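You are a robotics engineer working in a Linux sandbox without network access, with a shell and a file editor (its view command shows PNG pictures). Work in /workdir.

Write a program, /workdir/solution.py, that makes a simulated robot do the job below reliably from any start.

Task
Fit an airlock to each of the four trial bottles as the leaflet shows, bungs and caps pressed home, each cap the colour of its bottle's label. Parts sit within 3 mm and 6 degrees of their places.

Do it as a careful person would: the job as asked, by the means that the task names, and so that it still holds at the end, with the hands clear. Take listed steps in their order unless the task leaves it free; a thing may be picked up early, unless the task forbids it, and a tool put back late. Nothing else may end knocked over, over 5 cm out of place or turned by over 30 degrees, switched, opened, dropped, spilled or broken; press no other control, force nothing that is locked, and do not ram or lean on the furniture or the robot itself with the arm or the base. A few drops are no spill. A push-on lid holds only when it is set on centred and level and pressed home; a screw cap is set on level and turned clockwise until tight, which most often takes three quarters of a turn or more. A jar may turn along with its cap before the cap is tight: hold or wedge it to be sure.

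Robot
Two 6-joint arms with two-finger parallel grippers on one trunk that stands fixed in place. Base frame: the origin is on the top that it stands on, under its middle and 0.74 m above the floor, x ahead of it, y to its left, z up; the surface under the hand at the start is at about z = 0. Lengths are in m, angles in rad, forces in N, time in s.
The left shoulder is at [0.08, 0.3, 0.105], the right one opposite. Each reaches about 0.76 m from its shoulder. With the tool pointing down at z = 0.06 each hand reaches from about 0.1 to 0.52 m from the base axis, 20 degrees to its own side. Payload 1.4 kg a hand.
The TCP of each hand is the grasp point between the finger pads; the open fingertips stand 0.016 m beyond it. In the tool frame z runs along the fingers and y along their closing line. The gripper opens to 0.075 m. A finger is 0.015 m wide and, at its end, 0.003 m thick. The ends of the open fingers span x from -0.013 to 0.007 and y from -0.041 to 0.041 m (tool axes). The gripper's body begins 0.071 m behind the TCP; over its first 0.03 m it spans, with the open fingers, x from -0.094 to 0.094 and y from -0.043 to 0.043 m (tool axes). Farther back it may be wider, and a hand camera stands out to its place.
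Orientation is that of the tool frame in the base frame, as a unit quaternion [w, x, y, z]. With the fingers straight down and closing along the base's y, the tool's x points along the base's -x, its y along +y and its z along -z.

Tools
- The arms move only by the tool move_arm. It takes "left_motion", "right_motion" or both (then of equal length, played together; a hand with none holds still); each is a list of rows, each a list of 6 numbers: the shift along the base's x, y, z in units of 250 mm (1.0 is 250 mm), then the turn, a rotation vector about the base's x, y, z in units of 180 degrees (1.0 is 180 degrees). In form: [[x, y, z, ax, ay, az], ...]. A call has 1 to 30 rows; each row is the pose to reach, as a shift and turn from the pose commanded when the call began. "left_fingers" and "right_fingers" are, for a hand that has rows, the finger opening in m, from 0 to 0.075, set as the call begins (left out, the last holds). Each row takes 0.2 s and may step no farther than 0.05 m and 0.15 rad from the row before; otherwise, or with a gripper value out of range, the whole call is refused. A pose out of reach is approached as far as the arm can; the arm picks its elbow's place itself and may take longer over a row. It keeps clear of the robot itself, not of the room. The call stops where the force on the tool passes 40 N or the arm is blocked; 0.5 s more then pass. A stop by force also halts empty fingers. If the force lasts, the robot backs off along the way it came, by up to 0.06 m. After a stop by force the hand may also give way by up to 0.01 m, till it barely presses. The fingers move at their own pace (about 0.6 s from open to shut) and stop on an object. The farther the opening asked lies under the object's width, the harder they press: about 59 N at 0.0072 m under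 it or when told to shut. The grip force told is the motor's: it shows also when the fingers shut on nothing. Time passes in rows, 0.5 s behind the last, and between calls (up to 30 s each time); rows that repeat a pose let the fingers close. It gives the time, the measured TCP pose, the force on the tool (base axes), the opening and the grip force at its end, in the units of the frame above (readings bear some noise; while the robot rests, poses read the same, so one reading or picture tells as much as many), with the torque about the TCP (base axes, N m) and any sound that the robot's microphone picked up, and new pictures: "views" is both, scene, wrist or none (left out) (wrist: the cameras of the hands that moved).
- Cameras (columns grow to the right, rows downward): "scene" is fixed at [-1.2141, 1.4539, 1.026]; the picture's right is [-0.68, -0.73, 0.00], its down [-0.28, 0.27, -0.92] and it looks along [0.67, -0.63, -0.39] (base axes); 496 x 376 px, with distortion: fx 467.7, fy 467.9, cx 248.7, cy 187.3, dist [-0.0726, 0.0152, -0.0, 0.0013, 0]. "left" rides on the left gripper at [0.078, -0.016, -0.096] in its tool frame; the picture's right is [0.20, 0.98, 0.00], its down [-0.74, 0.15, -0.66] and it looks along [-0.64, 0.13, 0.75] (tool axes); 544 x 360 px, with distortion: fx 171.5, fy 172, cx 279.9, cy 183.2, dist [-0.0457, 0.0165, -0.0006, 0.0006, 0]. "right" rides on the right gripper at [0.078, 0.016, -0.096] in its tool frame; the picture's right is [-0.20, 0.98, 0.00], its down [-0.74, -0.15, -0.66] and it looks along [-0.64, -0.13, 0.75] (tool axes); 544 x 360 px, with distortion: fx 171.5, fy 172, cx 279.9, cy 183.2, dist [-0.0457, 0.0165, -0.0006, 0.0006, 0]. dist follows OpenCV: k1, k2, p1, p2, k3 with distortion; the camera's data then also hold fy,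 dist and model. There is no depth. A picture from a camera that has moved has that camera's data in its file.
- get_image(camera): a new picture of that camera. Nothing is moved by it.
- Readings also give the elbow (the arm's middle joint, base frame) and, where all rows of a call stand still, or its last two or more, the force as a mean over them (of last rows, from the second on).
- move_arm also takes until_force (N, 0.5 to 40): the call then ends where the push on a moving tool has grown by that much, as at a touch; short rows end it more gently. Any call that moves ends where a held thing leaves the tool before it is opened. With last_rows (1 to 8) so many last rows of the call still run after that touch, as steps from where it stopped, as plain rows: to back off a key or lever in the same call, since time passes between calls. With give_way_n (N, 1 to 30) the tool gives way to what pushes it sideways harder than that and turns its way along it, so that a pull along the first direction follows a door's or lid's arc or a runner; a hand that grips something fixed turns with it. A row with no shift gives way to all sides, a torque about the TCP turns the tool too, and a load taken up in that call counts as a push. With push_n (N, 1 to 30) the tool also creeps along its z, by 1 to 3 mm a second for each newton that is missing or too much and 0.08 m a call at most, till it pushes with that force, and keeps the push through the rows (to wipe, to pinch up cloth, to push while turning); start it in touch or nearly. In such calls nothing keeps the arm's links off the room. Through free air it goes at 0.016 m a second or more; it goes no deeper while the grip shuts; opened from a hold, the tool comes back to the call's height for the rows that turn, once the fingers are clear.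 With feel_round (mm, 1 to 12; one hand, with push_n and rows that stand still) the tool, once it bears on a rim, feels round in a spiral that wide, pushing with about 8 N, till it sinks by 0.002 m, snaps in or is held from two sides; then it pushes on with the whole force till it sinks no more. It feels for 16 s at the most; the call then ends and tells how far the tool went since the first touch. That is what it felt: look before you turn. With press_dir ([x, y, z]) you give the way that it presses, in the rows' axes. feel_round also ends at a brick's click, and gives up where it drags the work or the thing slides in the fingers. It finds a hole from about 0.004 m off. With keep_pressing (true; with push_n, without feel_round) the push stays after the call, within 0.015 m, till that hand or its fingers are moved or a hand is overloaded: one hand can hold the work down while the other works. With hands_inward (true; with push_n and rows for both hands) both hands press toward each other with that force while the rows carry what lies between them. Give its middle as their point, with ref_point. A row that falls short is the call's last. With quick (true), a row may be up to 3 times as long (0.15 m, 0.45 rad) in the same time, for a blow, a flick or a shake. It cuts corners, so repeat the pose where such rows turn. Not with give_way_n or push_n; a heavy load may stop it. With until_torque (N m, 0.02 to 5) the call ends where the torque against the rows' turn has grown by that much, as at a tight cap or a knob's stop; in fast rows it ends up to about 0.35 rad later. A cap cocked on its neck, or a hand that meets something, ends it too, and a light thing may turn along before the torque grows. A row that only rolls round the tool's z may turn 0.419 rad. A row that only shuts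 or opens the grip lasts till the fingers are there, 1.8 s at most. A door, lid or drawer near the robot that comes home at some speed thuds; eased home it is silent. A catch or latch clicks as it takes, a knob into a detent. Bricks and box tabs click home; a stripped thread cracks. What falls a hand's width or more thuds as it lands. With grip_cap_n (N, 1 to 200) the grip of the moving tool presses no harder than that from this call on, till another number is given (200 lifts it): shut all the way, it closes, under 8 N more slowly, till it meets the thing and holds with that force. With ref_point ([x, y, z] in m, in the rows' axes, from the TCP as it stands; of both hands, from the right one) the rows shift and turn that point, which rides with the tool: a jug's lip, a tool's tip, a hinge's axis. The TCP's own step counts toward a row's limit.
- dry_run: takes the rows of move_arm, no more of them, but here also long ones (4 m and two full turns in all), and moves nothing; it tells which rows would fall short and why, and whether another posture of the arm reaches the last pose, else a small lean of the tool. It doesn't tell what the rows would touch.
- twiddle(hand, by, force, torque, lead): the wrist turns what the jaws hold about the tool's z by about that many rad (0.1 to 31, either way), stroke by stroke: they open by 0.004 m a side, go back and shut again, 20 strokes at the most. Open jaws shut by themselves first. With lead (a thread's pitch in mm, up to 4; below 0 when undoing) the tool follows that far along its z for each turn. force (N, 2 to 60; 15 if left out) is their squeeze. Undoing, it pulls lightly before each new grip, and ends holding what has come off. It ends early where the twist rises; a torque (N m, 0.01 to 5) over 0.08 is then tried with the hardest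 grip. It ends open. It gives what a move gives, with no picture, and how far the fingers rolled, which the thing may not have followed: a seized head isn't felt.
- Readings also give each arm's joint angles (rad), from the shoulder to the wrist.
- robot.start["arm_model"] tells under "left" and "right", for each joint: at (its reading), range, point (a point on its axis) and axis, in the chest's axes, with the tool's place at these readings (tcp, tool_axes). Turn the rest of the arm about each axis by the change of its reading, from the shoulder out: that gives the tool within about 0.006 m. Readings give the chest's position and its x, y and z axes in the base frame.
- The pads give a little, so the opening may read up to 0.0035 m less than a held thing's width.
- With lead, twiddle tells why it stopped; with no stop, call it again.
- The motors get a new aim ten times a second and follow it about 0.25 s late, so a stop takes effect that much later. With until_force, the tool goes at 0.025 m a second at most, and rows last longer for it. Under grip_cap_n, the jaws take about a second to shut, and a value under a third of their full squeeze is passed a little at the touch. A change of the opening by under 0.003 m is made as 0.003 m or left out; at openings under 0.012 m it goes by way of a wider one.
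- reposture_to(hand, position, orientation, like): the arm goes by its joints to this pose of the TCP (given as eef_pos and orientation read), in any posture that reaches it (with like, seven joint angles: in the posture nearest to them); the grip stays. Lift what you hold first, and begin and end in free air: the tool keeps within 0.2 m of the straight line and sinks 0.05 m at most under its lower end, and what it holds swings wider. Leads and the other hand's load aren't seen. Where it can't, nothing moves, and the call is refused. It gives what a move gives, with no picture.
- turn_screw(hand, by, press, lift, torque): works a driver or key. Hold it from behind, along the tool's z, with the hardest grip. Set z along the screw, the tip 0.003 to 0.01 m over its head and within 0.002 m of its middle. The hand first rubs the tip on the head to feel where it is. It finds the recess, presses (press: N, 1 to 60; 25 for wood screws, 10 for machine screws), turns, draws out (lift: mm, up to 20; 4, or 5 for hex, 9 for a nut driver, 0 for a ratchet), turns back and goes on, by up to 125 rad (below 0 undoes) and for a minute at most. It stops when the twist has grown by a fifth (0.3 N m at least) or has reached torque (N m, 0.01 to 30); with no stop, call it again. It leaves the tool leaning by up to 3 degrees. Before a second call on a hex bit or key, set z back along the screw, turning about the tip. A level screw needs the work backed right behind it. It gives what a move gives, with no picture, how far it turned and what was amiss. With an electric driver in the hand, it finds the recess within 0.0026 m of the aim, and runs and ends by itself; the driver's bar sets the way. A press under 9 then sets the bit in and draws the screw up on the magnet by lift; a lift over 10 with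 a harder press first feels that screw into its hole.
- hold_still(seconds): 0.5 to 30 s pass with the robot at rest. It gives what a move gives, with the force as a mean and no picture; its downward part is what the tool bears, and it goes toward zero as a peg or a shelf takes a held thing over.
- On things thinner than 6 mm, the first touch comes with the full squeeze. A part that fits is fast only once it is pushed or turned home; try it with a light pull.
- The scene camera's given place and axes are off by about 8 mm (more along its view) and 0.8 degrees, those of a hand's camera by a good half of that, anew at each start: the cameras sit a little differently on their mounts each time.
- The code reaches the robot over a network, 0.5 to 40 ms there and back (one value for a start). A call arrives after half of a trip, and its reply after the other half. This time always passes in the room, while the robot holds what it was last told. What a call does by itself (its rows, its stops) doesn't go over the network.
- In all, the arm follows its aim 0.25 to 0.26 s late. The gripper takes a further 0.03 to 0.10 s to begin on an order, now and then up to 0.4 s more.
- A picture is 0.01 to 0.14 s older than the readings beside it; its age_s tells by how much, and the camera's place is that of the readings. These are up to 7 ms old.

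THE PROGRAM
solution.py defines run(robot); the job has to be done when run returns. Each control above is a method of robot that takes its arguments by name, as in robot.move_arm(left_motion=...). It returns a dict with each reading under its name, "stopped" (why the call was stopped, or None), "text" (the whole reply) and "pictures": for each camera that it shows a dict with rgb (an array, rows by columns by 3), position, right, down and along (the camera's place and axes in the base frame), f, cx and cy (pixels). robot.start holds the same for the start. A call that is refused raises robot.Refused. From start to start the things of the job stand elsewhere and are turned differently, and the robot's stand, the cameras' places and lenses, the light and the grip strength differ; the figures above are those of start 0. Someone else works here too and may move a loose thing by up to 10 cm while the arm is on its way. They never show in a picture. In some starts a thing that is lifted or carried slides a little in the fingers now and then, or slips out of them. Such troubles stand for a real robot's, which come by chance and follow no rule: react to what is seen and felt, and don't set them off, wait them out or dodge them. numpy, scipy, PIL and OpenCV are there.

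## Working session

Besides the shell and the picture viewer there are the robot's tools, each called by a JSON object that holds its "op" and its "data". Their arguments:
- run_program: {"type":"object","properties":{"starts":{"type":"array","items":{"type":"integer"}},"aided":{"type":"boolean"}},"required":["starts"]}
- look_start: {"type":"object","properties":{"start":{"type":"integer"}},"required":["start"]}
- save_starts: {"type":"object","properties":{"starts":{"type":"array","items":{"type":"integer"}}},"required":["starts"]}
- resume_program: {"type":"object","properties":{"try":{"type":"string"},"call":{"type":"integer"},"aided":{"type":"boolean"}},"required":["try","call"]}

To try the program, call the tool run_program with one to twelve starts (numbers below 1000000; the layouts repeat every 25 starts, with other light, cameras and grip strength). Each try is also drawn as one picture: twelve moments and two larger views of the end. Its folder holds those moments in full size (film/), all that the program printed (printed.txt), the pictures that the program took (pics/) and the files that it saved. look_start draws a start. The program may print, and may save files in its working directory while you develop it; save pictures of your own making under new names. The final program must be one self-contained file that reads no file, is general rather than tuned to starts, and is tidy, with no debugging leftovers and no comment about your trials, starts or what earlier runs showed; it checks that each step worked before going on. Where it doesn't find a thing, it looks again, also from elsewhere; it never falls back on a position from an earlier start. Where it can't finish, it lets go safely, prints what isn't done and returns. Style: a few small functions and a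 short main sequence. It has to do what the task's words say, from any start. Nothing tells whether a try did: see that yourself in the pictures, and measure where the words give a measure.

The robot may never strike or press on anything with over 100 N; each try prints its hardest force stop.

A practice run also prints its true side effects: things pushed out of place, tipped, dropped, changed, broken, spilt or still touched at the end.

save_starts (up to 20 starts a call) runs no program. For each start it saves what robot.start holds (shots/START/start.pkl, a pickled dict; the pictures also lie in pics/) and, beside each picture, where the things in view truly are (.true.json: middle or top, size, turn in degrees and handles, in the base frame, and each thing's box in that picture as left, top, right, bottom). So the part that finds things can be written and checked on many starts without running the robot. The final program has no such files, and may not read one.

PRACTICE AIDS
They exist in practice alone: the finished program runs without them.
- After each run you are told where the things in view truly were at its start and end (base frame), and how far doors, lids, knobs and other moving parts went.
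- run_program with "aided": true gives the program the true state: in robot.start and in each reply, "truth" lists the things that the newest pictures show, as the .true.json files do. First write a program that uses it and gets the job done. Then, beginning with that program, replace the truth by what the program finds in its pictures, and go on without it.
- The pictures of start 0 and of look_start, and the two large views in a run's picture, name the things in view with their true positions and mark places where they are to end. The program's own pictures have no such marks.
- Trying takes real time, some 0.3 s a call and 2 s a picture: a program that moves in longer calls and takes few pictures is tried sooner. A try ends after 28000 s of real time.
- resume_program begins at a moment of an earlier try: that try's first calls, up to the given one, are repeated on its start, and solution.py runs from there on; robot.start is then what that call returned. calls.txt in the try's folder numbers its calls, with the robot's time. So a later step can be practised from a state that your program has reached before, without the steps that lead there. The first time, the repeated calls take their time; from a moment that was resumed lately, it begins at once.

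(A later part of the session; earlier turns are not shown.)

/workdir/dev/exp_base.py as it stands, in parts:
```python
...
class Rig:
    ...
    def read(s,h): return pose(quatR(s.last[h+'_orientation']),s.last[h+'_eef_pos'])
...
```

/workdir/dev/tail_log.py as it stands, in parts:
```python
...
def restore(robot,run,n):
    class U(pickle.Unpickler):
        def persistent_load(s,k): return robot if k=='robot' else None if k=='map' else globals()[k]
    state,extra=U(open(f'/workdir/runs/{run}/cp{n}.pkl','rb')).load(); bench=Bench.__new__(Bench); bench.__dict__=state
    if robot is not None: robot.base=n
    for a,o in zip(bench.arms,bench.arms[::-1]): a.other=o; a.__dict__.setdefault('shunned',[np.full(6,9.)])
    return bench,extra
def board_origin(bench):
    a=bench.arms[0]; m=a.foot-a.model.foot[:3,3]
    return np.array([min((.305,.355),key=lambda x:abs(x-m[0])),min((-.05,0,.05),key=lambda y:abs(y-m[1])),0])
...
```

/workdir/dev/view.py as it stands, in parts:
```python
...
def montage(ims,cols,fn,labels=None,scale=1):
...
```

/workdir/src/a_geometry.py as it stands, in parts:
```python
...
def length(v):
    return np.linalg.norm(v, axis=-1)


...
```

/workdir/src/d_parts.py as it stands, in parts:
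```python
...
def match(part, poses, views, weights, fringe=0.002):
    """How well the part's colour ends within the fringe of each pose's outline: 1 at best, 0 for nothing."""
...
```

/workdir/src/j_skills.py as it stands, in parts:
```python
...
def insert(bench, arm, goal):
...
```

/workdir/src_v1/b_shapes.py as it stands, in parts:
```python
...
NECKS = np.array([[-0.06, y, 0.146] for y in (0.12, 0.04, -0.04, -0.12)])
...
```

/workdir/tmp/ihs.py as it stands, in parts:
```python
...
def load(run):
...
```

View /workdir/runs/022_start121/film.png

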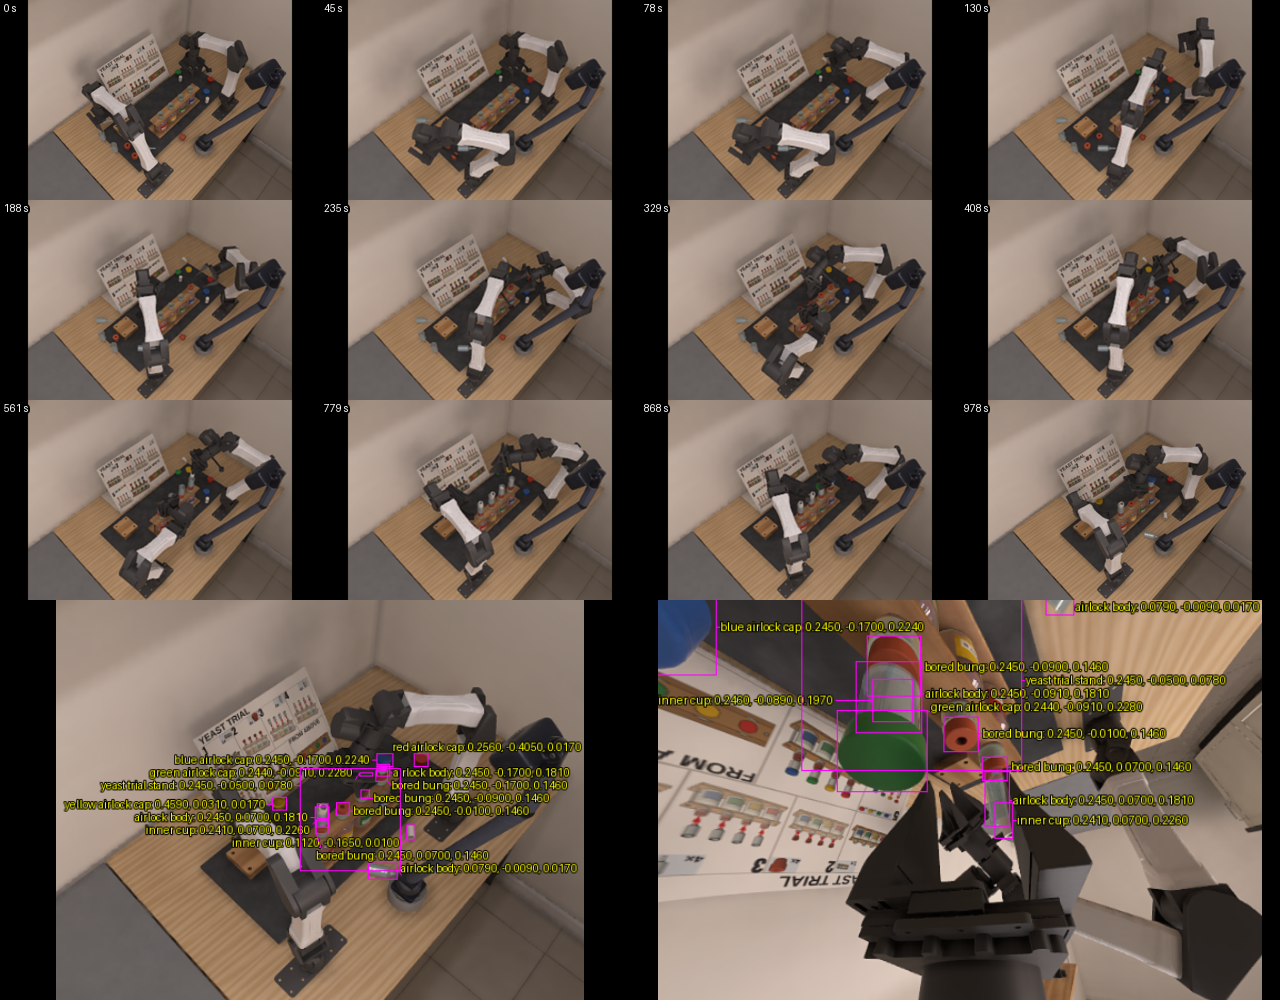

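```bash
cd /workdir; grep "end \|press\|view" runs/022_start121/trace.txt | cut -c1-150 | grep -n "end\|^c33\|^c35\|^c4[0-9][0-9].*press"; ls runs/022_start121/pics | sed -n '1,400p' | tr '\n' ' ' | cut -c1-1500; cat dev/lib.py dev/view.py | head -120; grep -h "  end " runs/02*/trace.txt | awk '{print $4}' | sort -n | tr '\n' ' '
```

```text
1:c56 t92   end 0.01 [  46.8 -405.8   10.6] [-0.  1. -0.]
2:c56 t92   end 0.17 [ 192.3 -385.4   10.7] [-1.   0.2 -0. ]
3:c56 t92   end 1.35 [  90.3 -219.4   28. ] [-0. -0.  1.]
4:c56 t92   end 0.71 [-138.6 -199.5   28. ] [-0. -0.  1.]
33:c332 t632   end 0.18 [  47.6 -407.2   10.7] [-0.  1. -0.]
35:c352 t678   press True  0:230/0
36:c355 t681   view right 0.62 [-123.5   26.    82.1] dq 1.9
37:c358 t693   end 0.08 [ 193.7 -387.    10.6] [-1.   0.3 -0. ]
41:c421 t814   press True snap 10:222/10 15:220/15 0:224/0
45:c466 t894   press True snap 10:222/10 15:218/17 0:224/0
47:c496 t953   press False pop 10:206/10 15:205/15 20:196/14 25:157/1 0:189/-2
000_left.json 000_left.png 000_right.json 000_right.png 000_scene.json 000_scene.png 003_left.json 003_left.png 006_left.json 006_left.png 008_left.json 008_left.png 012_left.json 012_left.png 016_left.json 016_left.png 019_left.json 019_left.png 023_left.json 023_left.png 025_left.json 025_left.png 029_left.json 029_left.png 031_left.json 031_left.png 034_left.json 034_left.png 037_right.json 037_right.png 040_right.json 040_right.png 042_right.json 042_right.png 046_right.json 046_right.png 050_right.json 050_right.png 053_right.json 053_right.png 057_right.json 057_right.png 060_right.json 060_right.png 063_right.json 063_right.png 066_right.json 066_right.png 068_right.json 068_right.png 072_left.json 072_left.png 084_right.json 084_right.png 085_left.json 085_left.png 105_left.json 105_left.png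 107_left.json 107_left.png 109_left.json 109_left.png 111_left.json 111_left.png 115_left.json 115_left.png 124_right.json 124_right.png 125_left.json 125_left.png 143_left.json 143_left.png 153_right.json 153_right.png 154_left.json 154_left.png 171_right.json 171_right.png 189_left.json 189_left.png 200_right.json 200_right.png 201_left.json 201_left.png 222_left.json 222_left.png 231_right.json 231_right.png 232_left.json 232_left.png 248_left.json 248_left.png 260_right.json 260_right.png 261_left.json 261_left.png 278_left.json 278_left.png 287_right.json 287_right.png 288_left.json 288_left.png 300_left.json 300_left.png 310_right.json 310_right.png 311_left.json 311_left.pn
import sys,pickle,glob,time,os
sys.path.insert(0,'/workdir/dev')
from view import pics,montage
for _f in sorted(glob.glob('/workdir/src/[a-y]_*.py')): exec(compile(open(_f).read(),_f,'exec'))
np.set_printoptions(precision=2,suppress=True,linewidth=190)
SC=np.r_[[1000]*3,[57.3]*3]
def read_pose(r,h): return frame(np.array(r[h+'_eef_pos'])-[.06,.3 if h=='left' else -.3,0],Rotation.from_quat(np.roll(r[h+'_orientation'],-1)).as_matrix())
def cam_of(p,h): return frame(p['position']-[.06,.3 if h=='left' else -.3,0],Rotation.from_matrix(np.array([p['right'],p['down'],p['along']]).T).as_matrix())
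def draw(view,things,scene,sc=2,col=(0,255,0)):
    im=cv2.resize(view.image.clip(0,255).astype(np.uint8),None,fx=sc,fy=sc,interpolation=cv2.INTER_CUBIC)
    for t in things:
        for u in outline(view,t,scene)[1]:
            x,y=((u+.5)*sc-.5).round().astype(int); im[y,x]=col
            im[y:y+1+(sc>2),x:x+2]=col
    return im
class Replay:
    "Arms and calibrated survey views from a logged run"
    def __init__(s,run,n=11):
        s.name=run; s.log=pickle.load(open(run+'/log.pkl','rb')); s.start=s.log[0][2]; s.Refused=KeyError
        s.arms={h:Arm(s,h) for h in('left','right')}; s.views={h:[] for h in s.arms}; s.truth={}
        for i,(name,kw,r) in enumerate(s.log):
            if 'time' in r and 'left_eef_pos' in r:
                for a in s.arms.values(): a.take(r)
            if all(len(v)>=n for v in s.views.values()): break
            for t in r.get('truth',[]): s.truth[tuple(t['centre'])]=t
            if name=='get_image' and kw['camera']!='scene':
                s.r=r; s.views[kw['camera']].append(s.arms[kw['camera']].look())
        s.at=i
    def get_image(s,camera): return s.r
    def calibrate(s):
        for h,a in s.arms.items():
            a.model.find_board(s.views[h]); a.model.fit(s.views[h],LANDMARKS[:3],Scene(FURNITURE),[28,22,16,12],False); a.model.fit(s.views[h],LANDMARKS,Scene(FURNITURE),[9,6,4,3,2,2])
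        return s
def true_parts(R):
    "truth in the board frame: kind, colour, centre, tilt, yaw"
    lay=int(R.name.split('start')[-1])%25; T=dict(R.truth)
    for f in glob.glob(f'/workdir/shots/{lay}/pics/*.true.json'):
        import json; j=json.load(open(f)); j=j if isinstance(j,list) else j.get('things',j)
        for t in j: T.setdefault(tuple(t['centre']),t)
    a=R.arms['left']; m=a.foot-a.model.foot[:3,3]; mat=np.array([min((.305,.355),key=lambda x:abs(x-m[0])),min((-.05,0,.05),key=lambda y:abs(y-m[1])),0])
    for t in T.values():
        if t['name']=='black work board': mat=np.array([*t['centre'][:2],0])
    out=[]
    for t in T.values():
        k=t['name'].split()[-1]; c=np.array(t['centre'])-mat
        if k in('bung','body','cup','cap') and not any(o[0]==k and length(o[2]-c)<.005 for o in out): out.append((k,t['name'].split()[0] if k=='cap' else k,c,t['tilt'],t['yaw']))
    return out
def prepared(run):
    R=Replay(run).calibrate(); S=Scene(FURNITURE)
    for h in R.views:
        c=table_colour(R.views[h],S)
        for v in R.views[h]: v.table_colour=c
    R.all=R.views['left']+R.views['right']; return R
def jacobian(q):
    T=tool_at(q); return np.array([step_between(T,tool_at(q+1e-5*e))/1e-5 for e in np.eye(6)]).T
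def chain(*parts):
    out=[]
    for run,n in parts:
        log=pickle.load(open(f'runs/{run}/log.pkl','rb')); out+=log[(1 if out else 0):(n+1 if n else None)]
    return out
def cached(run):
    "views (calibrated), truth list, models of a survey run"
    fn='cache/'+os.path.basename(run)+'.pkl'
    if not os.path.exists(fn):
        R=prepared(run); V=[{**v.__dict__,'image':v.image.astype(np.float16),'maps':{}} for v in R.all]
        pickle.dump((V,true_parts(R),{h:a.model.__dict__ for h,a in R.arms.items()},{k:R.start[k] for k in R.start if k!='truth'}),open(fn,'wb'))
    V,P,M,start=pickle.load(open(fn,'rb')); views=[]
    for d in V: v=View.__new__(View); v.__dict__=d; v.image=v.image.astype(np.float32); views.append(v)
    return views,P,M,start
def surveys(pat='*'):
    return sorted(r for p in pat.split(',') for r in glob.glob('runs/00[78]_start'+p)+glob.glob('surveys/*_start'+p))
def offline_bench(run):
    "a Bench with a survey's calibration and detected parts, arms at REST"
    views,P,M,start=cached(run)
    class R: pass
    R.start=start; b=Bench(R)
    for a in b.arms:
        a.model.__dict__=M[a.side]; a.joints=posture(a,REST); foot=a.model.foot[:3,3]*[1,1,0]
        b.fixtures+=[Thing(cone(0,.15,.055)+box(.045,.105,0,.025),frame(foot)),Thing(cone(0,.9,.04),frame(foot-a.foot))]
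    b.fixtures.append(find_leaflet(views,Scene(FURNITURE))); b.views=views
    for k,c,p in pickle.load(open('cache/det'+run[-3:]+'.pkl','rb')):
        if k in('cup','cap') and p[2,2]<-.5: p=frame_along(p[:3,3],-p[:3,2])
        b.loose.append(Part(globals()[k.upper()],p,c))
    return b
KINDS={'bung':BUNG,'body':BODY,'cup':CUP,'cap':CAP}
def hand_cases(run):
    "in-hand looks of a traced run: dict with views (watcher first), true centre/tilt/yaw"
    log=pickle.load(open(f'{run}/log.pkl','rb')); H=pickle.load(open(f'{run}/hands.pkl','rb')); base=int(os.environ.get('BASE',0))
    for h in H:
        ims=[(i,kw['camera'],r) for i,(n,kw,r) in enumerate(log[:h['n']-base+1]) if n=='get_image'][-len(h['views']):]; V=[]
        if 'cams' in h: ims=ims[-1:]+ims[:-1]
        for (i,cam,r),(pose,joints,tc) in zip(ims,h['views']):
            v=View(r['pictures'][cam],joints,pose); v.table_colour=tc; v.cam=cam; v.rgb=r['pictures'][cam]['rgb']; V.append(v)
        h['views']=V; p=(h['tool']@h['new'])[:3,3]; T=[t for t in h['truth'] if t['name'].endswith(h['kind'])]
        h['true']=min(T,key=lambda t:length(np.array(t['centre'])-h['origin']-p)) if T else None
    return H
def crop_at(view,things,place,half=70,sc=3,raw=False):
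    im=draw(view,[] if raw else things,Scene(things),sc); x,y=(view.project(place[None])[0]*sc).astype(int); im=np.pad(im,[(600,600),(600,600),(0,0)]); x=np.clip(x,0,544*sc); y=np.clip(y,0,360*sc)
    return im[y+600-half*sc:y+600+half*sc,x+600-half*sc:x+600+half*sc]
import sys,pickle,cv2,numpy as np,glob
def pics(run):
    log=pickle.load(open(f'{run}/log.pkl','rb'))
    out=[]
    for i,(n,kw,r) in enumerate(log):
        for c,p in (r.get('pictures') or {}).items(): out.append((i,c,p))
    return log,out
def montage(ims,cols,fn,labels=None,scale=1):
    ims=[cv2.resize(im,None,fx=scale,fy=scale,interpolation=cv2.INTER_CUBIC if scale>1 else cv2.INTER_AREA) if scale!=1 else im.copy() for im in ims]
    H=max(i.shape[0] for i in ims); W=max(i.shape[1] for i in ims)
    rows=(len(ims)+cols-1)//cols
    M=np.zeros((rows*H,cols*W,3),np.uint8)
    for k,im in enumerate(ims):
        im=np.ascontiguousarray(im)
        if labels: cv2.putText(im,str(labels[k]),(3,14),0,0.5,(0,255,255),1)
        M[k//cols*H:k//cols*H+im.shape[0],k%cols*W:k%cols*W+im.shape[1]]=im
    cv2.imwrite(fn,M[...,::-1])
if __name__=='__main__':
    log,ps=pics(sys.argv[1]); sel=eval('np.r_['+sys.argv[2]+']'); sel=[k for k in sel if k<len(ps)]
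    print(len(ps),'pictures')
    montage([ps[k][2]['rgb'] for k in sel],int(sys.argv[3]),'tmp/m.png',[f'{k} c{ps[k][0]} {ps[k][1]}' for k in sel],float(sys.argv[4]) if len(sys.argv)>4 else 1)
0.01 0.03 0.05 0.05 0.06 0.08 0.11 0.17 0.18 0.18 0.36 0.50 0.50 0.50 0.52 0.71 0.83 0.83 0.86 0.86 0.94 1.07 1.08 1.08 1.09 1.12 1.12 1.13 1.13 1.13 1.14 1.15 1.15 1.15 1.17 1.17 1.17 1.19 1.22 1.22 1.22 1.23 1.32 1.32 1.33 1.33 1.35 1.35 1.35 1.42 1.44 1.45 1.45 1.45 1.45 1.49 1.49 1.52 1.54 1.55 1.56 1.56 1.59 1.60 1.61 1.63 1.66 1.89 1.89 1.94 
```

```bash
cd /workdir; cat > tmp/ends.py <<'E'
import sys; sys.path.insert(0,'dev')
from lib import *
import re
ims=[];lab=[]
for run in sorted(glob.glob('runs/02[02]_*')):
    tr=open(run+'/trace.txt').read().split('\n'); log=None
    for l in tr:
        m=re.match(r'c(\d+) t\d+\s+end ([\d.]+) \[(.*?)\] \[(.*?)\]',l)
        if m and int(m[1])>70:
            log=log or pickle.load(open(run+'/log.pkl','rb')); n=int(m[1])
            name,kw,r=log[n]
            if name!='get_image': print('?',run,l); continue
            p=r['pictures'][kw['camera']]; print(run,l)
            T=[t for t in r.get('truth',[]) if t['name'].endswith('cup')]
            ims.append(p['rgb'][60:200,200:360]); lab.append(run[-3:]+' '+m[2])
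            print('   ',[(t['centre'],t['tilt'],t['yaw']) for t in T if t['tilt']>30])
montage(ims,3,'tmp/m.png',lab,3)
E
python3 tmp/ends.py | cut -c1-170
```

```text
runs/022_start109 c378 t728   end 0.50 [-189.3 -116.9   10.7] [-1. -0. -0.]
    [([0.166, -0.067, 0.01], 89, 89.0)]
runs/022_start114 c411 t775   end 0.52 [  36.5 -398.7   16.6] [-0.3 -0.9  0.3]
    [([0.176, -0.163, 0.01], 89, -87.0), ([0.398, -0.349, 0.01], 89, -1.0)]
runs/022_start114 c421 t796   end 0.50 [-178.8 -212.6   10.6] [-1.  0. -0.]
    [([0.176, -0.163, 0.01], 89, -87.0), ([0.398, -0.349, 0.01], 89, -1.0)]
runs/022_start121 c332 t632   end 0.18 [  47.6 -407.2   10.7] [-0.  1. -0.]
    [([0.496, -0.435, 0.01], 89, 80.0), ([0.352, -0.455, 0.01], 89, 177.0)]
runs/022_start121 c358 t693   end 0.08 [ 193.7 -387.    10.6] [-1.   0.3 -0. ]
    [([0.496, -0.435, 0.01], 89, 80.0), ([0.241, -0.011, 0.226], 173, -172.0)]
runs/022_start122 c402 t806   end 0.50 [-179.3 -109.1   12.6] [-1.  -0.   0.1]
    [([0.176, -0.062, 0.01], 89, 93.0)]
```

View /workdir/tmp/m.png

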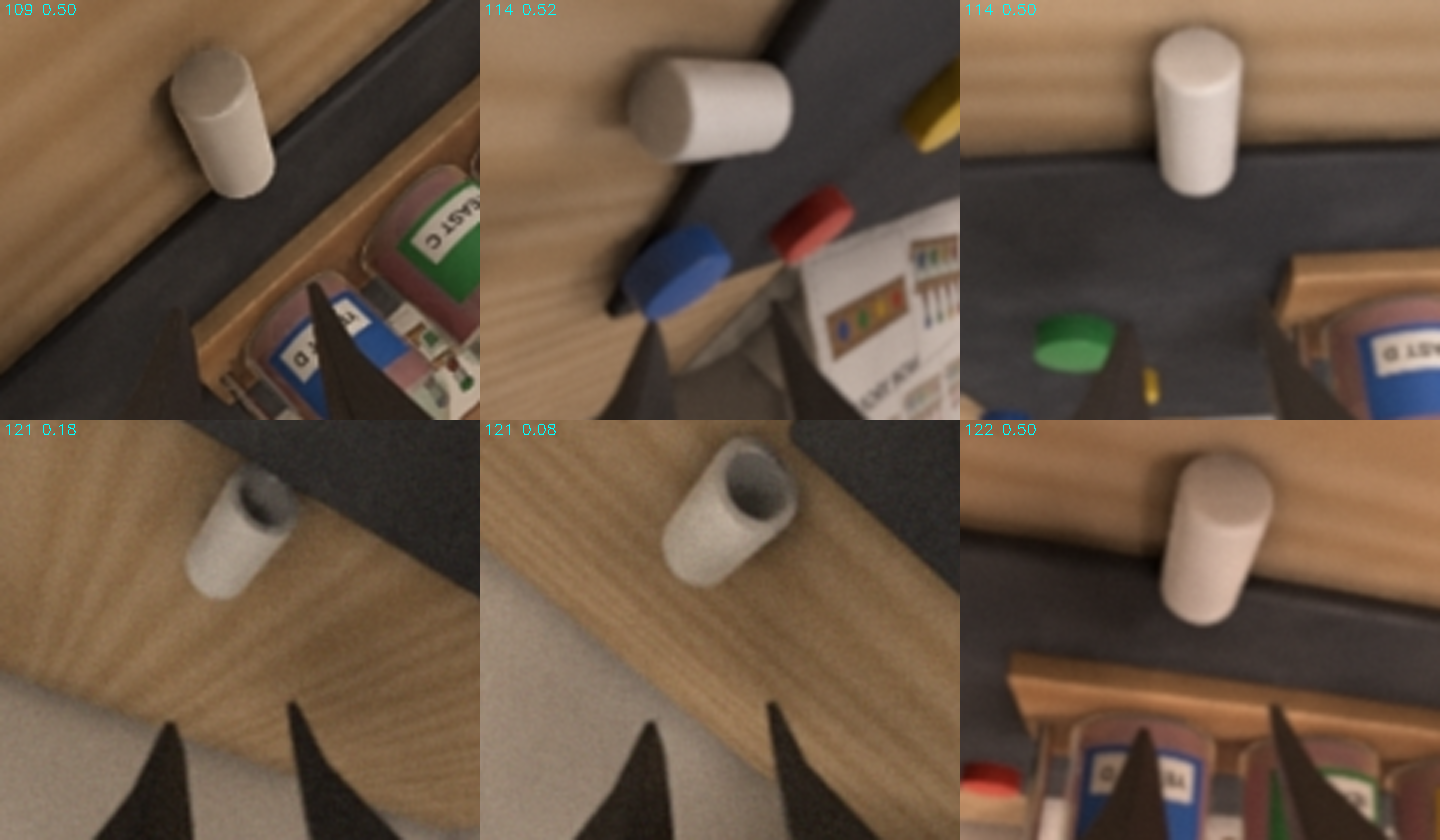

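```bash
cd /workdir; cat tmp/cups.py; cat tmp/neck.py; echo; for s in 118 120; do echo == $s; grep -v "view \|grab\|press\|slide True\|hand 2" runs/022_start$s/trace.txt | cut -c1-150 | awk '/FIT bung/{n++} n>=4' | head -42; done
```

```text
import sys; sys.path.insert(0,'dev')
from lib import *
exec(open('dev/tail_log.py').read())
for run in sys.argv[1:]:
    log=pickle.load(open(f'runs/{run}/log.pkl','rb')); cp=min(int(f.split('cp')[-1][:-4]) for f in glob.glob(f'runs/{run}/cp*')); B,_=restore(None,run,cp); o=board_origin(B); last={}
    for i,(n,kw,r) in enumerate(log[:520]):
        for t in r.get('truth',[]):
            p=np.array(t['centre'])-o
            if t['name'].endswith('cup') and p[2]>.19 and p[2]<.231:
                k=np.argmin(length(NECKS[:,:2]-p[:2])); v=(tuple(((p-NECKS[k]*[1,1,0])*1000).round().astype(int).tolist()),t['tilt'])
                if length(p[:2]-NECKS[k,:2])<.01 and last.get(k)!=v: last[k]=v; print(run[-3:],i,'neck',k,v,end=' | ')
    print()
import sys; sys.path.insert(0,'dev')
from lib import *
exec(open('dev/tail_log.py').read())
run,k,a,b=sys.argv[1],*map(int,sys.argv[2:5]); base=int(os.environ.get('BASE',0)); cr=os.environ.get('CPRUN',run)
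log=pickle.load(open(f'runs/{run}/log.pkl','rb')); cp=min(int(f.split('cp')[-1][:-4]) for f in glob.glob(f'runs/{cr}/cp*')); B,_=restore(None,cr,cp); o=board_origin(B)
for i in range(a,b+1):
    n,kw,r=log[i-base]; s=''
    if n!='move_arm': continue
    h='left' if 'left_motion' in kw else 'right'
    for t in sorted(r['truth'],key=lambda t:t['centre'][2]):
        p=(np.array(t['centre'])-o-NECKS[k]*[1,1,0])*1000
        if length(p[:2])<20 and p[2]>140: s+=f" {t['name'].split()[-1]} {p.round().astype(int).tolist()} t{t['tilt']}"
    print(i,h[0],(np.array(kw[h+'_motion'][-1][:3])*250).round(),'F',np.round(r[h+'_wrist_force']),'w%.0f'%(r[h+'_gripper_width']*1000),s,r.get('heard') or '')

== 118
c162 t290 FIT bung True
c162 t290 plan left body [111.1 291.6  55. ] tilt 0 pitch 45 merit 0.93 goal
c169 t308 TROUBLE the body is not where it was seen
c173 t313   missing 2 ['body']
c174 t321 TROUBLE the left arm was held up (it fell short)
c175 t323 TROUBLE the left arm was held up (it fell short)
c178 t328   missing 3 []
c178 t328 plan left body [-107.7  278.4   25.8] tilt 90 pitch 80 merit 0.80 goal
c182 t336   close True 0.52 err [ 0.5  0.8 -0.2] tilt 89.7/90 true [-108.  278.   26.]
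c205 t385 FIT body True
c205 t385 plan left body [140.1 351.6  26. ] tilt 90 pitch 100 merit 0.73 goal
c209 t394   close True 0.47 err [ 0.9  1.4 -0.1] tilt 89.7/90 true [139. 350.  26.]
c210 t396 TROUBLE the fingers came down on something
c214 t401   missing 2 []
c214 t401 plan left body [142.2 350.3  26. ] tilt 90 pitch 100 merit 0.73 goal
c217 t408   close True 0.46 err [ 0.7  0.6 -0. ] tilt 89.6/90 true [141. 351.  26.]
c218 t410 TROUBLE the fingers came down on something
c222 t415   missing 2 []
c222 t415 plan left body [148.2 352.6  25.8] tilt 90 pitch 100 merit 0.72 goal
c225 t421   close True 0.50 err [ 1.1  0.1 -0.1] tilt 89.9/91 true [147. 353.  26.]
c226 t423 TROUBLE the fingers came down on something
c230 t427   missing 2 []
c230 t427 plan left body [148.  351.9  25.8] tilt 90 pitch 100 merit 0.72 goal
c233 t433   close True 0.49 err [ 1.2 -1.1 -0.2] tilt 90.4/91 true [147. 353.  26.]
c234 t435 TROUBLE the fingers came down on something
c238 t439   missing 2 []
c238 t439 plan left body [148.6 353.2  26. ] tilt 90 pitch 100 merit 0.73 goal
c241 t446   close True 0.43 err [ 1.1 -1.7 -0. ] tilt 90.3/91 true [147. 353.  26.]
c242 t448 TROUBLE the fingers came down on something
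c246 t453   missing 2 []
c246 t453 plan left body [148.  353.7  26. ] tilt 90 pitch 100 merit 0.73 goal
c249 t461   close True 0.43 err [ 0.9 -1.2 -0. ] tilt 90.3/91 true [147. 353.  26.]
c250 t463 TROUBLE the fingers came down on something
c254 t467   missing 2 []
c254 t467 plan left body [147.5 353.   26. ] tilt 90 pitch 100 merit 0.73 goal
c257 t474   close True 0.50 err [0.8 0.5 0. ] tilt 90.1/91 true [147. 353.  26.]
c258 t476 TROUBLE the fingers came down on something
c262 t481   missing 2 []
c262 t481 plan left body [148.6 352.5  25.8] tilt 90 pitch 90 merit 0.73 goal
c265 t487   close True 0.46 err [ 0.2 -0.3 -0.2] tilt 89.9/91 true [147. 353.  26.]
c266 t489 TROUBLE the fingers came down on something
c270 t494   missing 2 []
== 120
c160 t289 FIT bung True
c160 t289 plan left body [159.3 357.3  25.8] tilt 90 pitch -60 merit 0.85 goal
c164 t298   close True 0.45 err [  0.6 -50.2   0. ] tilt 90.0/90 true [159. 407.  26.]
c186 t347 FIT body True
c186 t347 plan left body [-16.3 288.4  26. ] tilt 90 pitch 90 merit 0.66 goal
c191 t357   close True 0.44 err [  0.5 -50.1  -0.2] tilt 89.7/90 true [-16. 338.  26.]
c213 t397 FIT body True
c213 t397 plan left body [200.2 275.5  17. ] tilt 90 pitch 100 merit 0.18 DETOUR [ 20. 450.  17.]
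c218 t422   close True 0.45 err [-4.3 -8.7 -0. ] tilt 90.0/90 true [207. 285.  17.]
c222 t430 TROUBLE the fingers did not get the body
c228 t437   missing 2 []
c228 t437 plan left body [200.2 277.1  17. ] tilt 90 pitch 110 merit 0.17 DETOUR [-70. 285.  26.]
c231 t454   close True 0.42 err [-4.3 -7.  -0.2] tilt 90.2/90 true [207. 285.  17.]
c241 t473 plan left body [-70. 285.  26.] tilt 90 pitch 80 merit 0.81 goal
c244 t476   close True 0.56 err [ -0.1 -49.9  -0. ] tilt 89.8/90 true [-75. 334.  26.]
c266 t517 FIT body True
c266 t517 plan left body [246.9 254.2  17. ] tilt 90 pitch -55 merit 0.20 DETOUR [ 20. 450.  17.]
c270 t533   close False 0.39 err [ 35.1 -24.9   0. ] tilt 89.9/90 true [207. 285.  17.]
c270 t533 plan left body [242.1 260.1  17. ] tilt 90 pitch -60 merit 0.24 DETOUR [ 20. 450.  17.]
c275 t544   close True 0.33 err [ 36.6 -26.1   0. ] tilt 90.0/90 true [207. 285.  17.]
c282 t556 TROUBLE the fingers did not get the body
c288 t564   missing 2 ['body']
c290 t569   missing 3 ['body']
c292 t574   missing 4 ['body']
c295 t582   missing 5 ['body']
c297 t586   missing 6 ['body']
c299 t592   missing 7 ['body']
c302 t599   missing 8 []
c302 t599 plan right body [-159.4 -377.4   26. ] tilt 90 pitch 80 merit 0.72 goal
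c309 t613 TROUBLE the body is not where it was seen
c313 t618   missing 2 ['body']
c315 t624   missing 3 ['body']
c317 t629   missing 4 ['body']
c319 t634   missing 5 ['body']
c322 t640   missing 6 ['body']
c325 t650   missing 7 ['body']
c328 t658   missing 8 ['body']
c331 t666   missing 9 ['body']
c334 t676   missing 10 ['body']
c334 t676   missing 10 ['body']
c336 t684   missing 11 ['body']
c338 t690   missing 12 ['body']
```

```bash
cd /workdir; sed -i 's/min((-.05,0,.05),key/min((-.1,-.05,0,.05,.1),key/' dev/tail_log.py dev/lib.py; cat > tmp/show.py <<'E'
import sys; sys.path.insert(0,'dev')
from view import *
ims=[];lab=[]
for a in sys.argv[3:]:
    run,ns=a.split(':'); log=pickle.load(open(glob.glob('runs/'+run.replace('_','_start'))[0]+'/log.pkl','rb'))
    for n in map(int,ns.split(',')):
        while log[n][0]!='get_image': n-=1
        ims.append(log[n][2]['pictures'][log[n][1]['camera']]['rgb']); lab.append(f'{run} c{n} {log[n][1]["camera"]}')
montage(ims,int(sys.argv[1]),'tmp/m.png',lab,float(sys.argv[2]))
E
python3 tmp/show.py 2 1.4 022_118:166,169,209 022_120:218,270,275; sed -n '/c162/,/c173/p' runs/022_start118/trace.txt | cut -c1-150
```

```text
c162 t290 FIT bung True
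c162 t290 plan left body [111.1 291.6  55. ] tilt 0 pitch 45 merit 0.93 goal
c166 t300   view left 0.84 [ 20.8 115.8 135.2] dq 1.8
c169 t308 TROUBLE the body is not where it was seen
c169 t308   view left 0.68 [-25.8 131.1 158. ] dq 0.5
c171 t310   view left 0.00 [  5.9 164.6 183.2] dq 0.0
c171 t310   view left 0.00 [  9.3 132.7 149. ] dq 0.1
c171 t310   view right 0.00 [-108.7 -103.6  183.1] dq 1.2
c171 t310   view right 0.00 [ -44.3 -152.1  175.9] dq 1.6
c171 t310   view left 0.91 [ -6.8 149.2 159.9] dq 0.7
c173 t313   missing 2 ['body']
```

View /workdir/tmp/m.png

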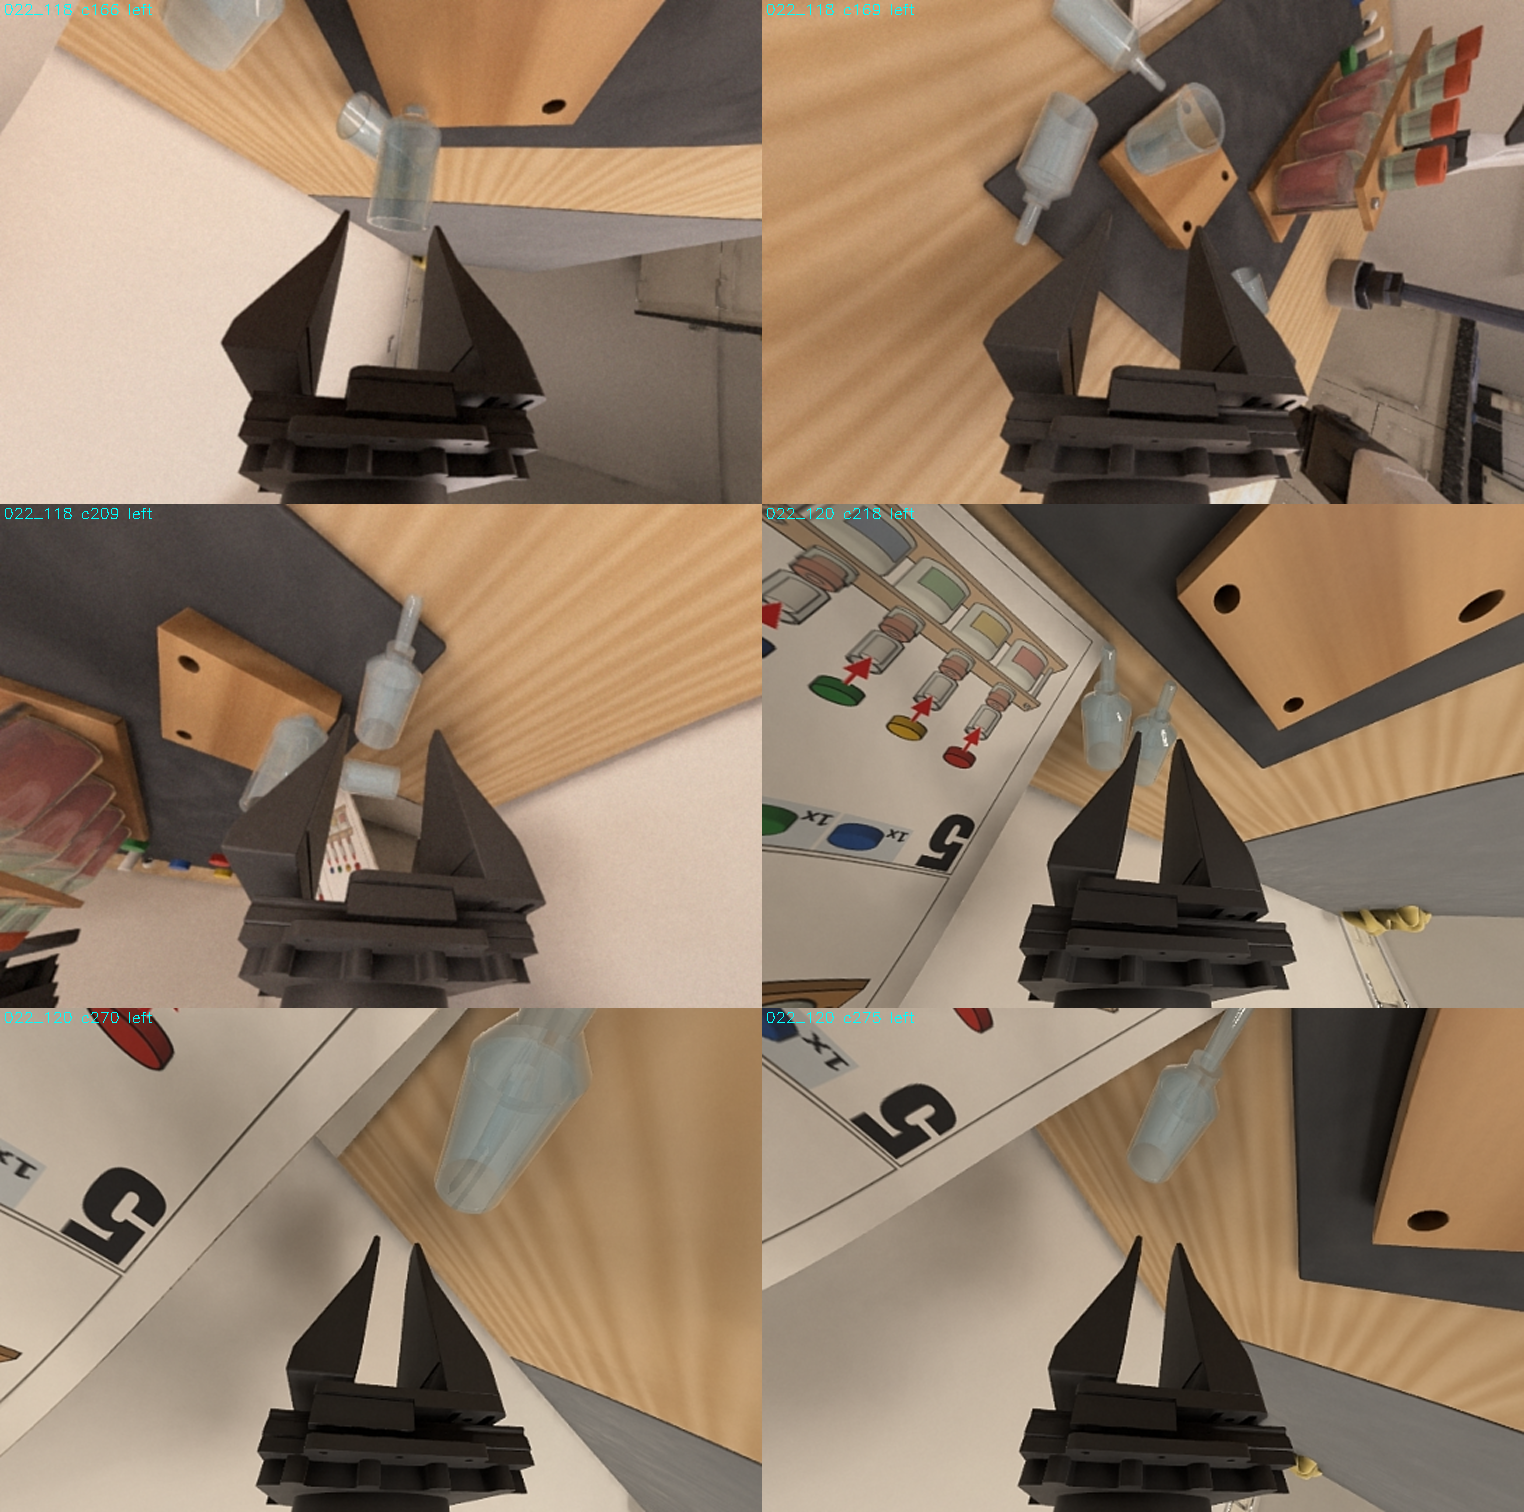

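```bash
cd /workdir; cat > tmp/cups.py <<'E'
import sys; sys.path.insert(0,'dev')
from lib import *
exec(open('dev/tail_log.py').read())
import re
for run in sorted(glob.glob('runs/'+sys.argv[1]+'_*')):
    run=run[5:]; log=pickle.load(open(f'runs/{run}/log.pkl','rb')); cp=min(int(f.split('cp')[-1][:-4]) for f in glob.glob(f'runs/{run}/cp*')); B,_=restore(None,run,cp); o=board_origin(B); last={}; H={}
    tr=open(f'runs/{run}/trace.txt').read(); fits=[(int(a),b) for a,b in re.findall(r'c(\d+) t\d+ FIT (\w+)',tr)]; slides=[int(a) for a in re.findall(r'c(\d+) t\d+   slide True',tr)]
    for i,(n,kw,r) in enumerate(log):
        for t in r.get('truth',[]):
            p=np.array(t['centre'])-o
            if t['name'].endswith('cup') and p[2]>.19 and p[2]<.236:
                k=np.argmin(length(NECKS[:,:2]-p[:2])); v=tuple(((p-NECKS[k]*[1,1,0])*1000).round().astype(int).tolist())
                if length(p[:2]-NECKS[k,:2])<.01 and last.get(k)!=v:
                    last[k]=v; ph=next((f'{b[:3]}{i-a}' for a,b in fits if a>=i),'end')
                    H.setdefault(k,[]).append(f"{ph}:{v[0]},{v[1]}"+('' if v[2]==197 else f'^{v[2]}'))
    print(run[-3:]); 
    for k in H: print('   ',k,' '.join(H[k][-7:]))
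E
python3 tmp/cups.py 022
```

```text
105
    3 cup-5:0,2^233 cup-4:-2,1^231 cup-2:-1,2
    2 cup-5:0,1^233 cup-4:-1,2^231 cup-2:0,2 gre-23:1,3 gre-22:-1,1 gre-21:0,3
    1 cup-5:-1,1^230 cup-4:0,0^230 cup-2:-2,-1 yel-5:-2,-2 yel-2:-1,-1
    0 cup-5:-1,1^230 cup-4:-2,1^231 cup-2:-3,2 red-7:-2,1 red-3:-3,2 red-2:-2,2
106
    3 cup-5:0,1^232 cup-4:0,1^231 cup-2:-1,1 blu-6:-2,1 blu-5:-1,1 blu-4:-2,1 blu-3:-1,1
    2 cup-4:-2,1^231 cup-2:-3,2 gre-23:-2,3 gre-22:-3,0^198 gre-21:-2,0 gre-7:-1,1 gre-6:-2,0
    1 cup-5:-1,0^230 cup-4:0,1^231 cup-2:0,1 yel-8:1,1 yel-7:0,1
    0 cup-5:-1,1^230 cup-4:-1,1^231 cup-2:-2,0
109
    3 cup-5:0,1^230 cup-4:-1,0^231 cup-2:-1,0
    2 cup-5:1,0^232 cup-4:1,0^231 cup-2:0,1 gre-7:-1,1 gre-5:0,0 gre-3:0,1
    1 cup-2:-1,1 yel-7:0,1 yel-6:0,2 yel-5:0,1 yel-3:0,2^199 yel-2:1,2 red-4:0,2
    0 cup-5:0,1^233 cup-4:0,1^231 cup-2:-1,1 red-6:-1,0 red-4:-1,-2 red-3:-1,0^214 red-2:0,-1
114
    3 cup-5:0,1^231 cup-2:-1,0
    2 cup-5:-1,0^232 cup-4:-1,0^231 cup-2:0,-1 gre-7:-1,-1
    1 cup-2:1,-2 yel-16:0,-4 yel-15:1,-2 yel-7:1,-1 yel-6:1,-2 yel-3:1,-2^198 yel-2:1,-2
    0 cup-4:-2,-3^232 cup-3:-2,-3^231 cup-2:2,-1 red-7:3,0 red-6:3,-1 red-5:2,-2 red-2:3,-1
117
    3 cup-5:0,1^232 cup-4:0,1^230 cup-2:-3,-2 blu-3:-2,-2 blu-2:-3,-2
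    2 cup-5:0,1^233 cup-4:-1,1^232 cup-2:0,-1 gre-7:1,0 gre-5:0,-1
    1 cup-2:1,-2 yel-18:2,-2 yel-17:1,-2 yel-16:0,-4 yel-15:2,-2 yel-7:1,-1 yel-5:1,-2
    0 cup-5:0,1^230 cup-4:0,1^231 cup-2:1,-1 red-7:0,-1 red-6:1,-1 red-5:0,-1
118
    3 cup-5:-1,2^233 cup-4:0,1^232 cup-2:-1,0
    1 cup-5:1,0^232 cup-4:1,-1^232 cup-2:0,-1
    0 cup-5:1,-1^232 cup-4:1,0^230 cup-2:1,1
119
    3 cup-5:-1,2^232 cup-2:-1,3 blu-20:0,4 blu-19:-1,1 blu-18:-1,3
    2 cup-5:0,0^232 cup-2:0,-1
    1 cup-5:0,1^231 cup-4:0,0^232 cup-2:1,0 yel-7:0,0 yel-4:1,0 yel-2:0,0
    0 cup-5:-1,0^231 cup-4:-2,-1^231 cup-2:-1,-1 red-6:-1,-2 red-5:-1,-1 red-4:-1,-2 red-2:-1,-1
120
    3 cup-4:1,-1^231 cup-2:1,0 blu-23:2,0 blu-22:0,-2 blu-21:2,0 blu-7:1,0 blu-4:2,0
    2 cup-4:1,1^231 cup-2:1,-2 gre-8:2,-1 gre-7:2,0 gre-6:2,-1 gre-3:2,0 gre-2:2,-1
    1 cup-4:-2,1^233 cup-2:-2,-1 yel-16:-1,0 yel-15:0,1 yel-14:-1,0 yel-7:-1,-1 yel-3:-2,-1
121
    3 cup-5:0,1^232 cup-4:0,2^231 cup-2:-1,1 end:-1,0
    2 gre-4:1,-1 gre-3:1,0 end:1,-1 end:0,0^198 end:-1,-1 end:1,-1 end:1,1
    1 cup-2:-4,-1^226 end:-8,2^231 end:-9,3^233 end:-9,-4^235 end:-3,-6^226 end:-2,-4^226 end:5,3^226
    0 cup-5:0,0^230 cup-4:0,1^230 cup-2:0,1^226 end:-1,1^226 end:-1,0^226 end:-4,0^226
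122
    3 cup-5:0,2^231 cup-4:0,1^231 cup-2:-2,1 blu-7:-2,0
    2 cup-4:0,-1^232 cup-2:-1,0 gre-9:0,0 gre-7:-1,-2 gre-4:-1,-1 gre-3:-1,-2^200 gre-2:0,-1
    1 cup-5:-2,1^233 cup-4:-2,1^231 cup-2:0,-1 yel-4:-1,-1 yel-3:0,-1
    0 cup-4:2,-1^231 cup-2:2,1 red-23:2,0 red-20:2,1 red-18:1,0 red-17:2,0 red-6:1,0
123
    3 cup-5:0,2^231 cup-4:0,3^232 cup-2:-2,1 blu-21:-1,3 blu-20:-4,1 blu-19:-2,1
    2 cup-5:0,2^231 cup-4:0,1^231 cup-2:1,-2 gre-24:3,-1 gre-23:0,-3 gre-22:1,-2
    1 cup-5:-1,1^233 cup-4:-2,1^232 cup-2:0,-1
    0 cup-5:-1,1^231 cup-4:-2,0^231 cup-2:-1,-1 red-4:-1,-2 red-2:-1,-1
124
    3 cup-5:0,1^232 cup-4:1,1^230 cup-2:-1,0 blu-3:-1,0^199 blu-2:-1,0
    2 cup-5:0,1^232 cup-4:-1,0^232 cup-3:0,0^232 cup-2:-2,1 gre-7:-1,1
    1 cup-5:-1,2^233 cup-4:-1,1^231 cup-2:-2,-1 yel-7:-3,0
    0 cup-5:-1,-1^229 cup-4:-2,-1^230 cup-2:-1,-1 red-7:-1,-2 red-6:-1,-1 red-3:0,-1 red-2:-1,-1
```

```bash
cd /workdir; cat dev/e20.py; ls runs/022_start105/cp*; grep FIT runs/022_start105/trace.txt | tr '\n' ' '; echo; python3 tmp/neck.py 022_start109 0 508 518 | cut -c1-190;  grep FIT runs/022_start119/trace.txt | tail -5| tr '\n' ' '
```

```text
def run(robot):
    G['robot']=robot=Logged(robot); bench,labels=restore(robot,'020_start116',174); G['bench']=bench; out=[]
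    try:
        goal=frame(NECKS[2]+BODY.seat*UP)
        while 1:
            move=plan(bench,[p for p in bench.loose if p.kind is BODY],goal)
            if take(bench,move): break
        arm=move.arm; aim=line_up(bench,arm,goal); o=board_origin(bench)
        def tr():
            t=min([t for t in robot.truth if 'body' in t['name']],key=lambda t:length(np.array(t['centre'])-o-goal[:3,3]-.02*UP)); return f"{(np.array(t['centre'])-o-goal[:3,3])[2]*1000:.0f}t{t['tilt']}"
        def h(): return f"{(arm.held()[0].place[2]-aim[2,3])*1000:.0f}/{force(arm)[2]:.0f}({tr()})"
        for off in ([0,0],[2,0],[-2,0],[0,2],[0,-2],[3,0],[-3,0],[0,3],[0,-3],[4,0],[-4,0],[0,4],[0,-4]):
            g=shifted(aim,np.r_[off,0]/1000); over=shifted(g,.03*UP)@inverse(arm.grip); s=f'{off}'
            arm.settle(over,carry(arm.grip,-BODY.half_length*UP[None])[0])
            down=lambda z:arm.glide(shifted(arm.tool,(g[2,3]+z-arm.held()[0].place[2])*UP),pace=.006)
            isin=lambda:arm.held()[0].place[2]-g[2,3]<.016
            down(.012); s+=' 14:'+h()
            if not isin():
                down(.012); s+=' more:'+h()
            if not isin():
                arm.move(shifted(arm.aim,np.vstack([.005*turn(np.arange(10)[:,None]*.8*UP)[:,0],np.zeros((2,3))]))); s+=' wig:'+h()
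            if not isin():
                j=joints_for(arm.reading); arm.press(j,arm.held()[0].place,9); s+=' press:'+h(); arm.press(joints_for(arm.reading),arm.held()[0].place,0)
            arm.glide(shifted(arm.tool,(g[2,3]+.036-arm.held()[0].place[2])*UP)); _print(s)
        _print(LOG[-1] if 0 else [l for l in LOG if 'hand' in l or 'view' in l])
    except Exception: _print(traceback.format_exc()[-900:])
    open('trace.txt','w').write('\n'.join(LOG)); robot.save()
runs/022_start105/cp112.pkl
runs/022_start105/cp136.pkl
runs/022_start105/cp166.pkl
runs/022_start105/cp190.pkl
runs/022_start105/cp217.pkl
runs/022_start105/cp257.pkl
runs/022_start105/cp287.pkl
runs/022_start105/cp310.pkl
runs/022_start105/cp335.pkl
runs/022_start105/cp361.pkl
runs/022_start105/cp388.pkl
runs/022_start105/cp415.pkl
runs/022_start105/cp457.pkl
runs/022_start105/cp482.pkl
runs/022_start105/cp506.pkl
runs/022_start105/cp56.pkl
runs/022_start105/cp86.pkl
c86 t158 FIT bung True c112 t207 FIT bung True c136 t245 FIT bung True c166 t300 FIT bung True c190 t350 FIT body True c217 t405 FIT body True c257 t485 FIT body True c287 t542 FIT body True c310 t588 FIT cup True c335 t637 FIT cup True c361 t689 FIT cup True c388 t736 FIT cup True c415 t785 FIT blue True c457 t859 FIT green True c482 t911 FIT yellow True c506 t961 FIT red True 
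508 r [ 0. -1.  1.] F [1. 1. 0.] w40  bung [0, 0, 146] t0 body [0, 0, 181] t0 cup [-1, 1, 197] t0 cap [-1, 2, 240] t2 
509 r [-0. -0. -2.] F [0. 0. 1.] w40  bung [0, 0, 146] t0 body [0, 0, 181] t0 cup [-1, 1, 197] t0 cap [-1, 1, 238] t2 
510 r [ -0.   0. -14.] F [0. 2. 0.] w40  bung [0, 0, 146] t0 body [0, 1, 181] t1 cup [-1, 1, 197] t1 cap [-1, 1, 226] t2 
511 r [ 0.  0. -1.] F [1. 2. 2.] w40  bung [0, 0, 146] t0 body [0, 1, 181] t2 cup [-1, 1, 197] t2 cap [0, 2, 226] t2 
512 r [-19. -36. -80.] F [ 0.  1. 12.] w40  bung [0, 0, 146] t0 body [0, 0, 181] t0 cup [-1, 0, 197] t0 cap [0, 1, 225] t0 
513 r [-12. -23. -33.] F [-0. -0. 15.] w40  bung [0, 0, 146] t0 body [0, 0, 181] t0 cup [-1, 0, 197] t0 cap [0, 1, 225] t0 
514 r [-13. -26. -27.] F [ 1.  2. 18.] w39  bung [0, 0, 146] t0 body [0, -1, 181] t1 cup [-1, -2, 197] t1 cap [-1, -2, 224] t1 snap
515 r [ 44.  85. 140.] F [-1. -3. -3.] w39  bung [0, 0, 146] t0 body [0, 0, 198] t1 cup [-1, 0, 214] t1 cap [0, 1, 241] t1 
516 r [0. 0. 0.] F [ 0. -0. -1.] w49  bung [0, 0, 146] t0 body [0, 0, 181] t0 cup [0, -1, 197] t0 cap [0, 0, 224] t0 
517 r [ 0. -0. 15.] F [-3. -4. -3.] w49  bung [0, 0, 146] t0 body [0, 0, 181] t0 cup [0, -1, 197] t0 cap [0, 0, 224] t0 
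518 r [ -4. -12.  15.] F [ 0.  0. -0.] w49  bung [0, 0, 146] t0 body [0, 0, 181] t0 cup [0, -1, 197] t0 cap [0, 0, 224] t0 
c398 t756 FIT cup True c441 t823 FIT blue True c471 t882 FIT green True c500 t937 FIT yellow True c527 t996 FIT red True 
```

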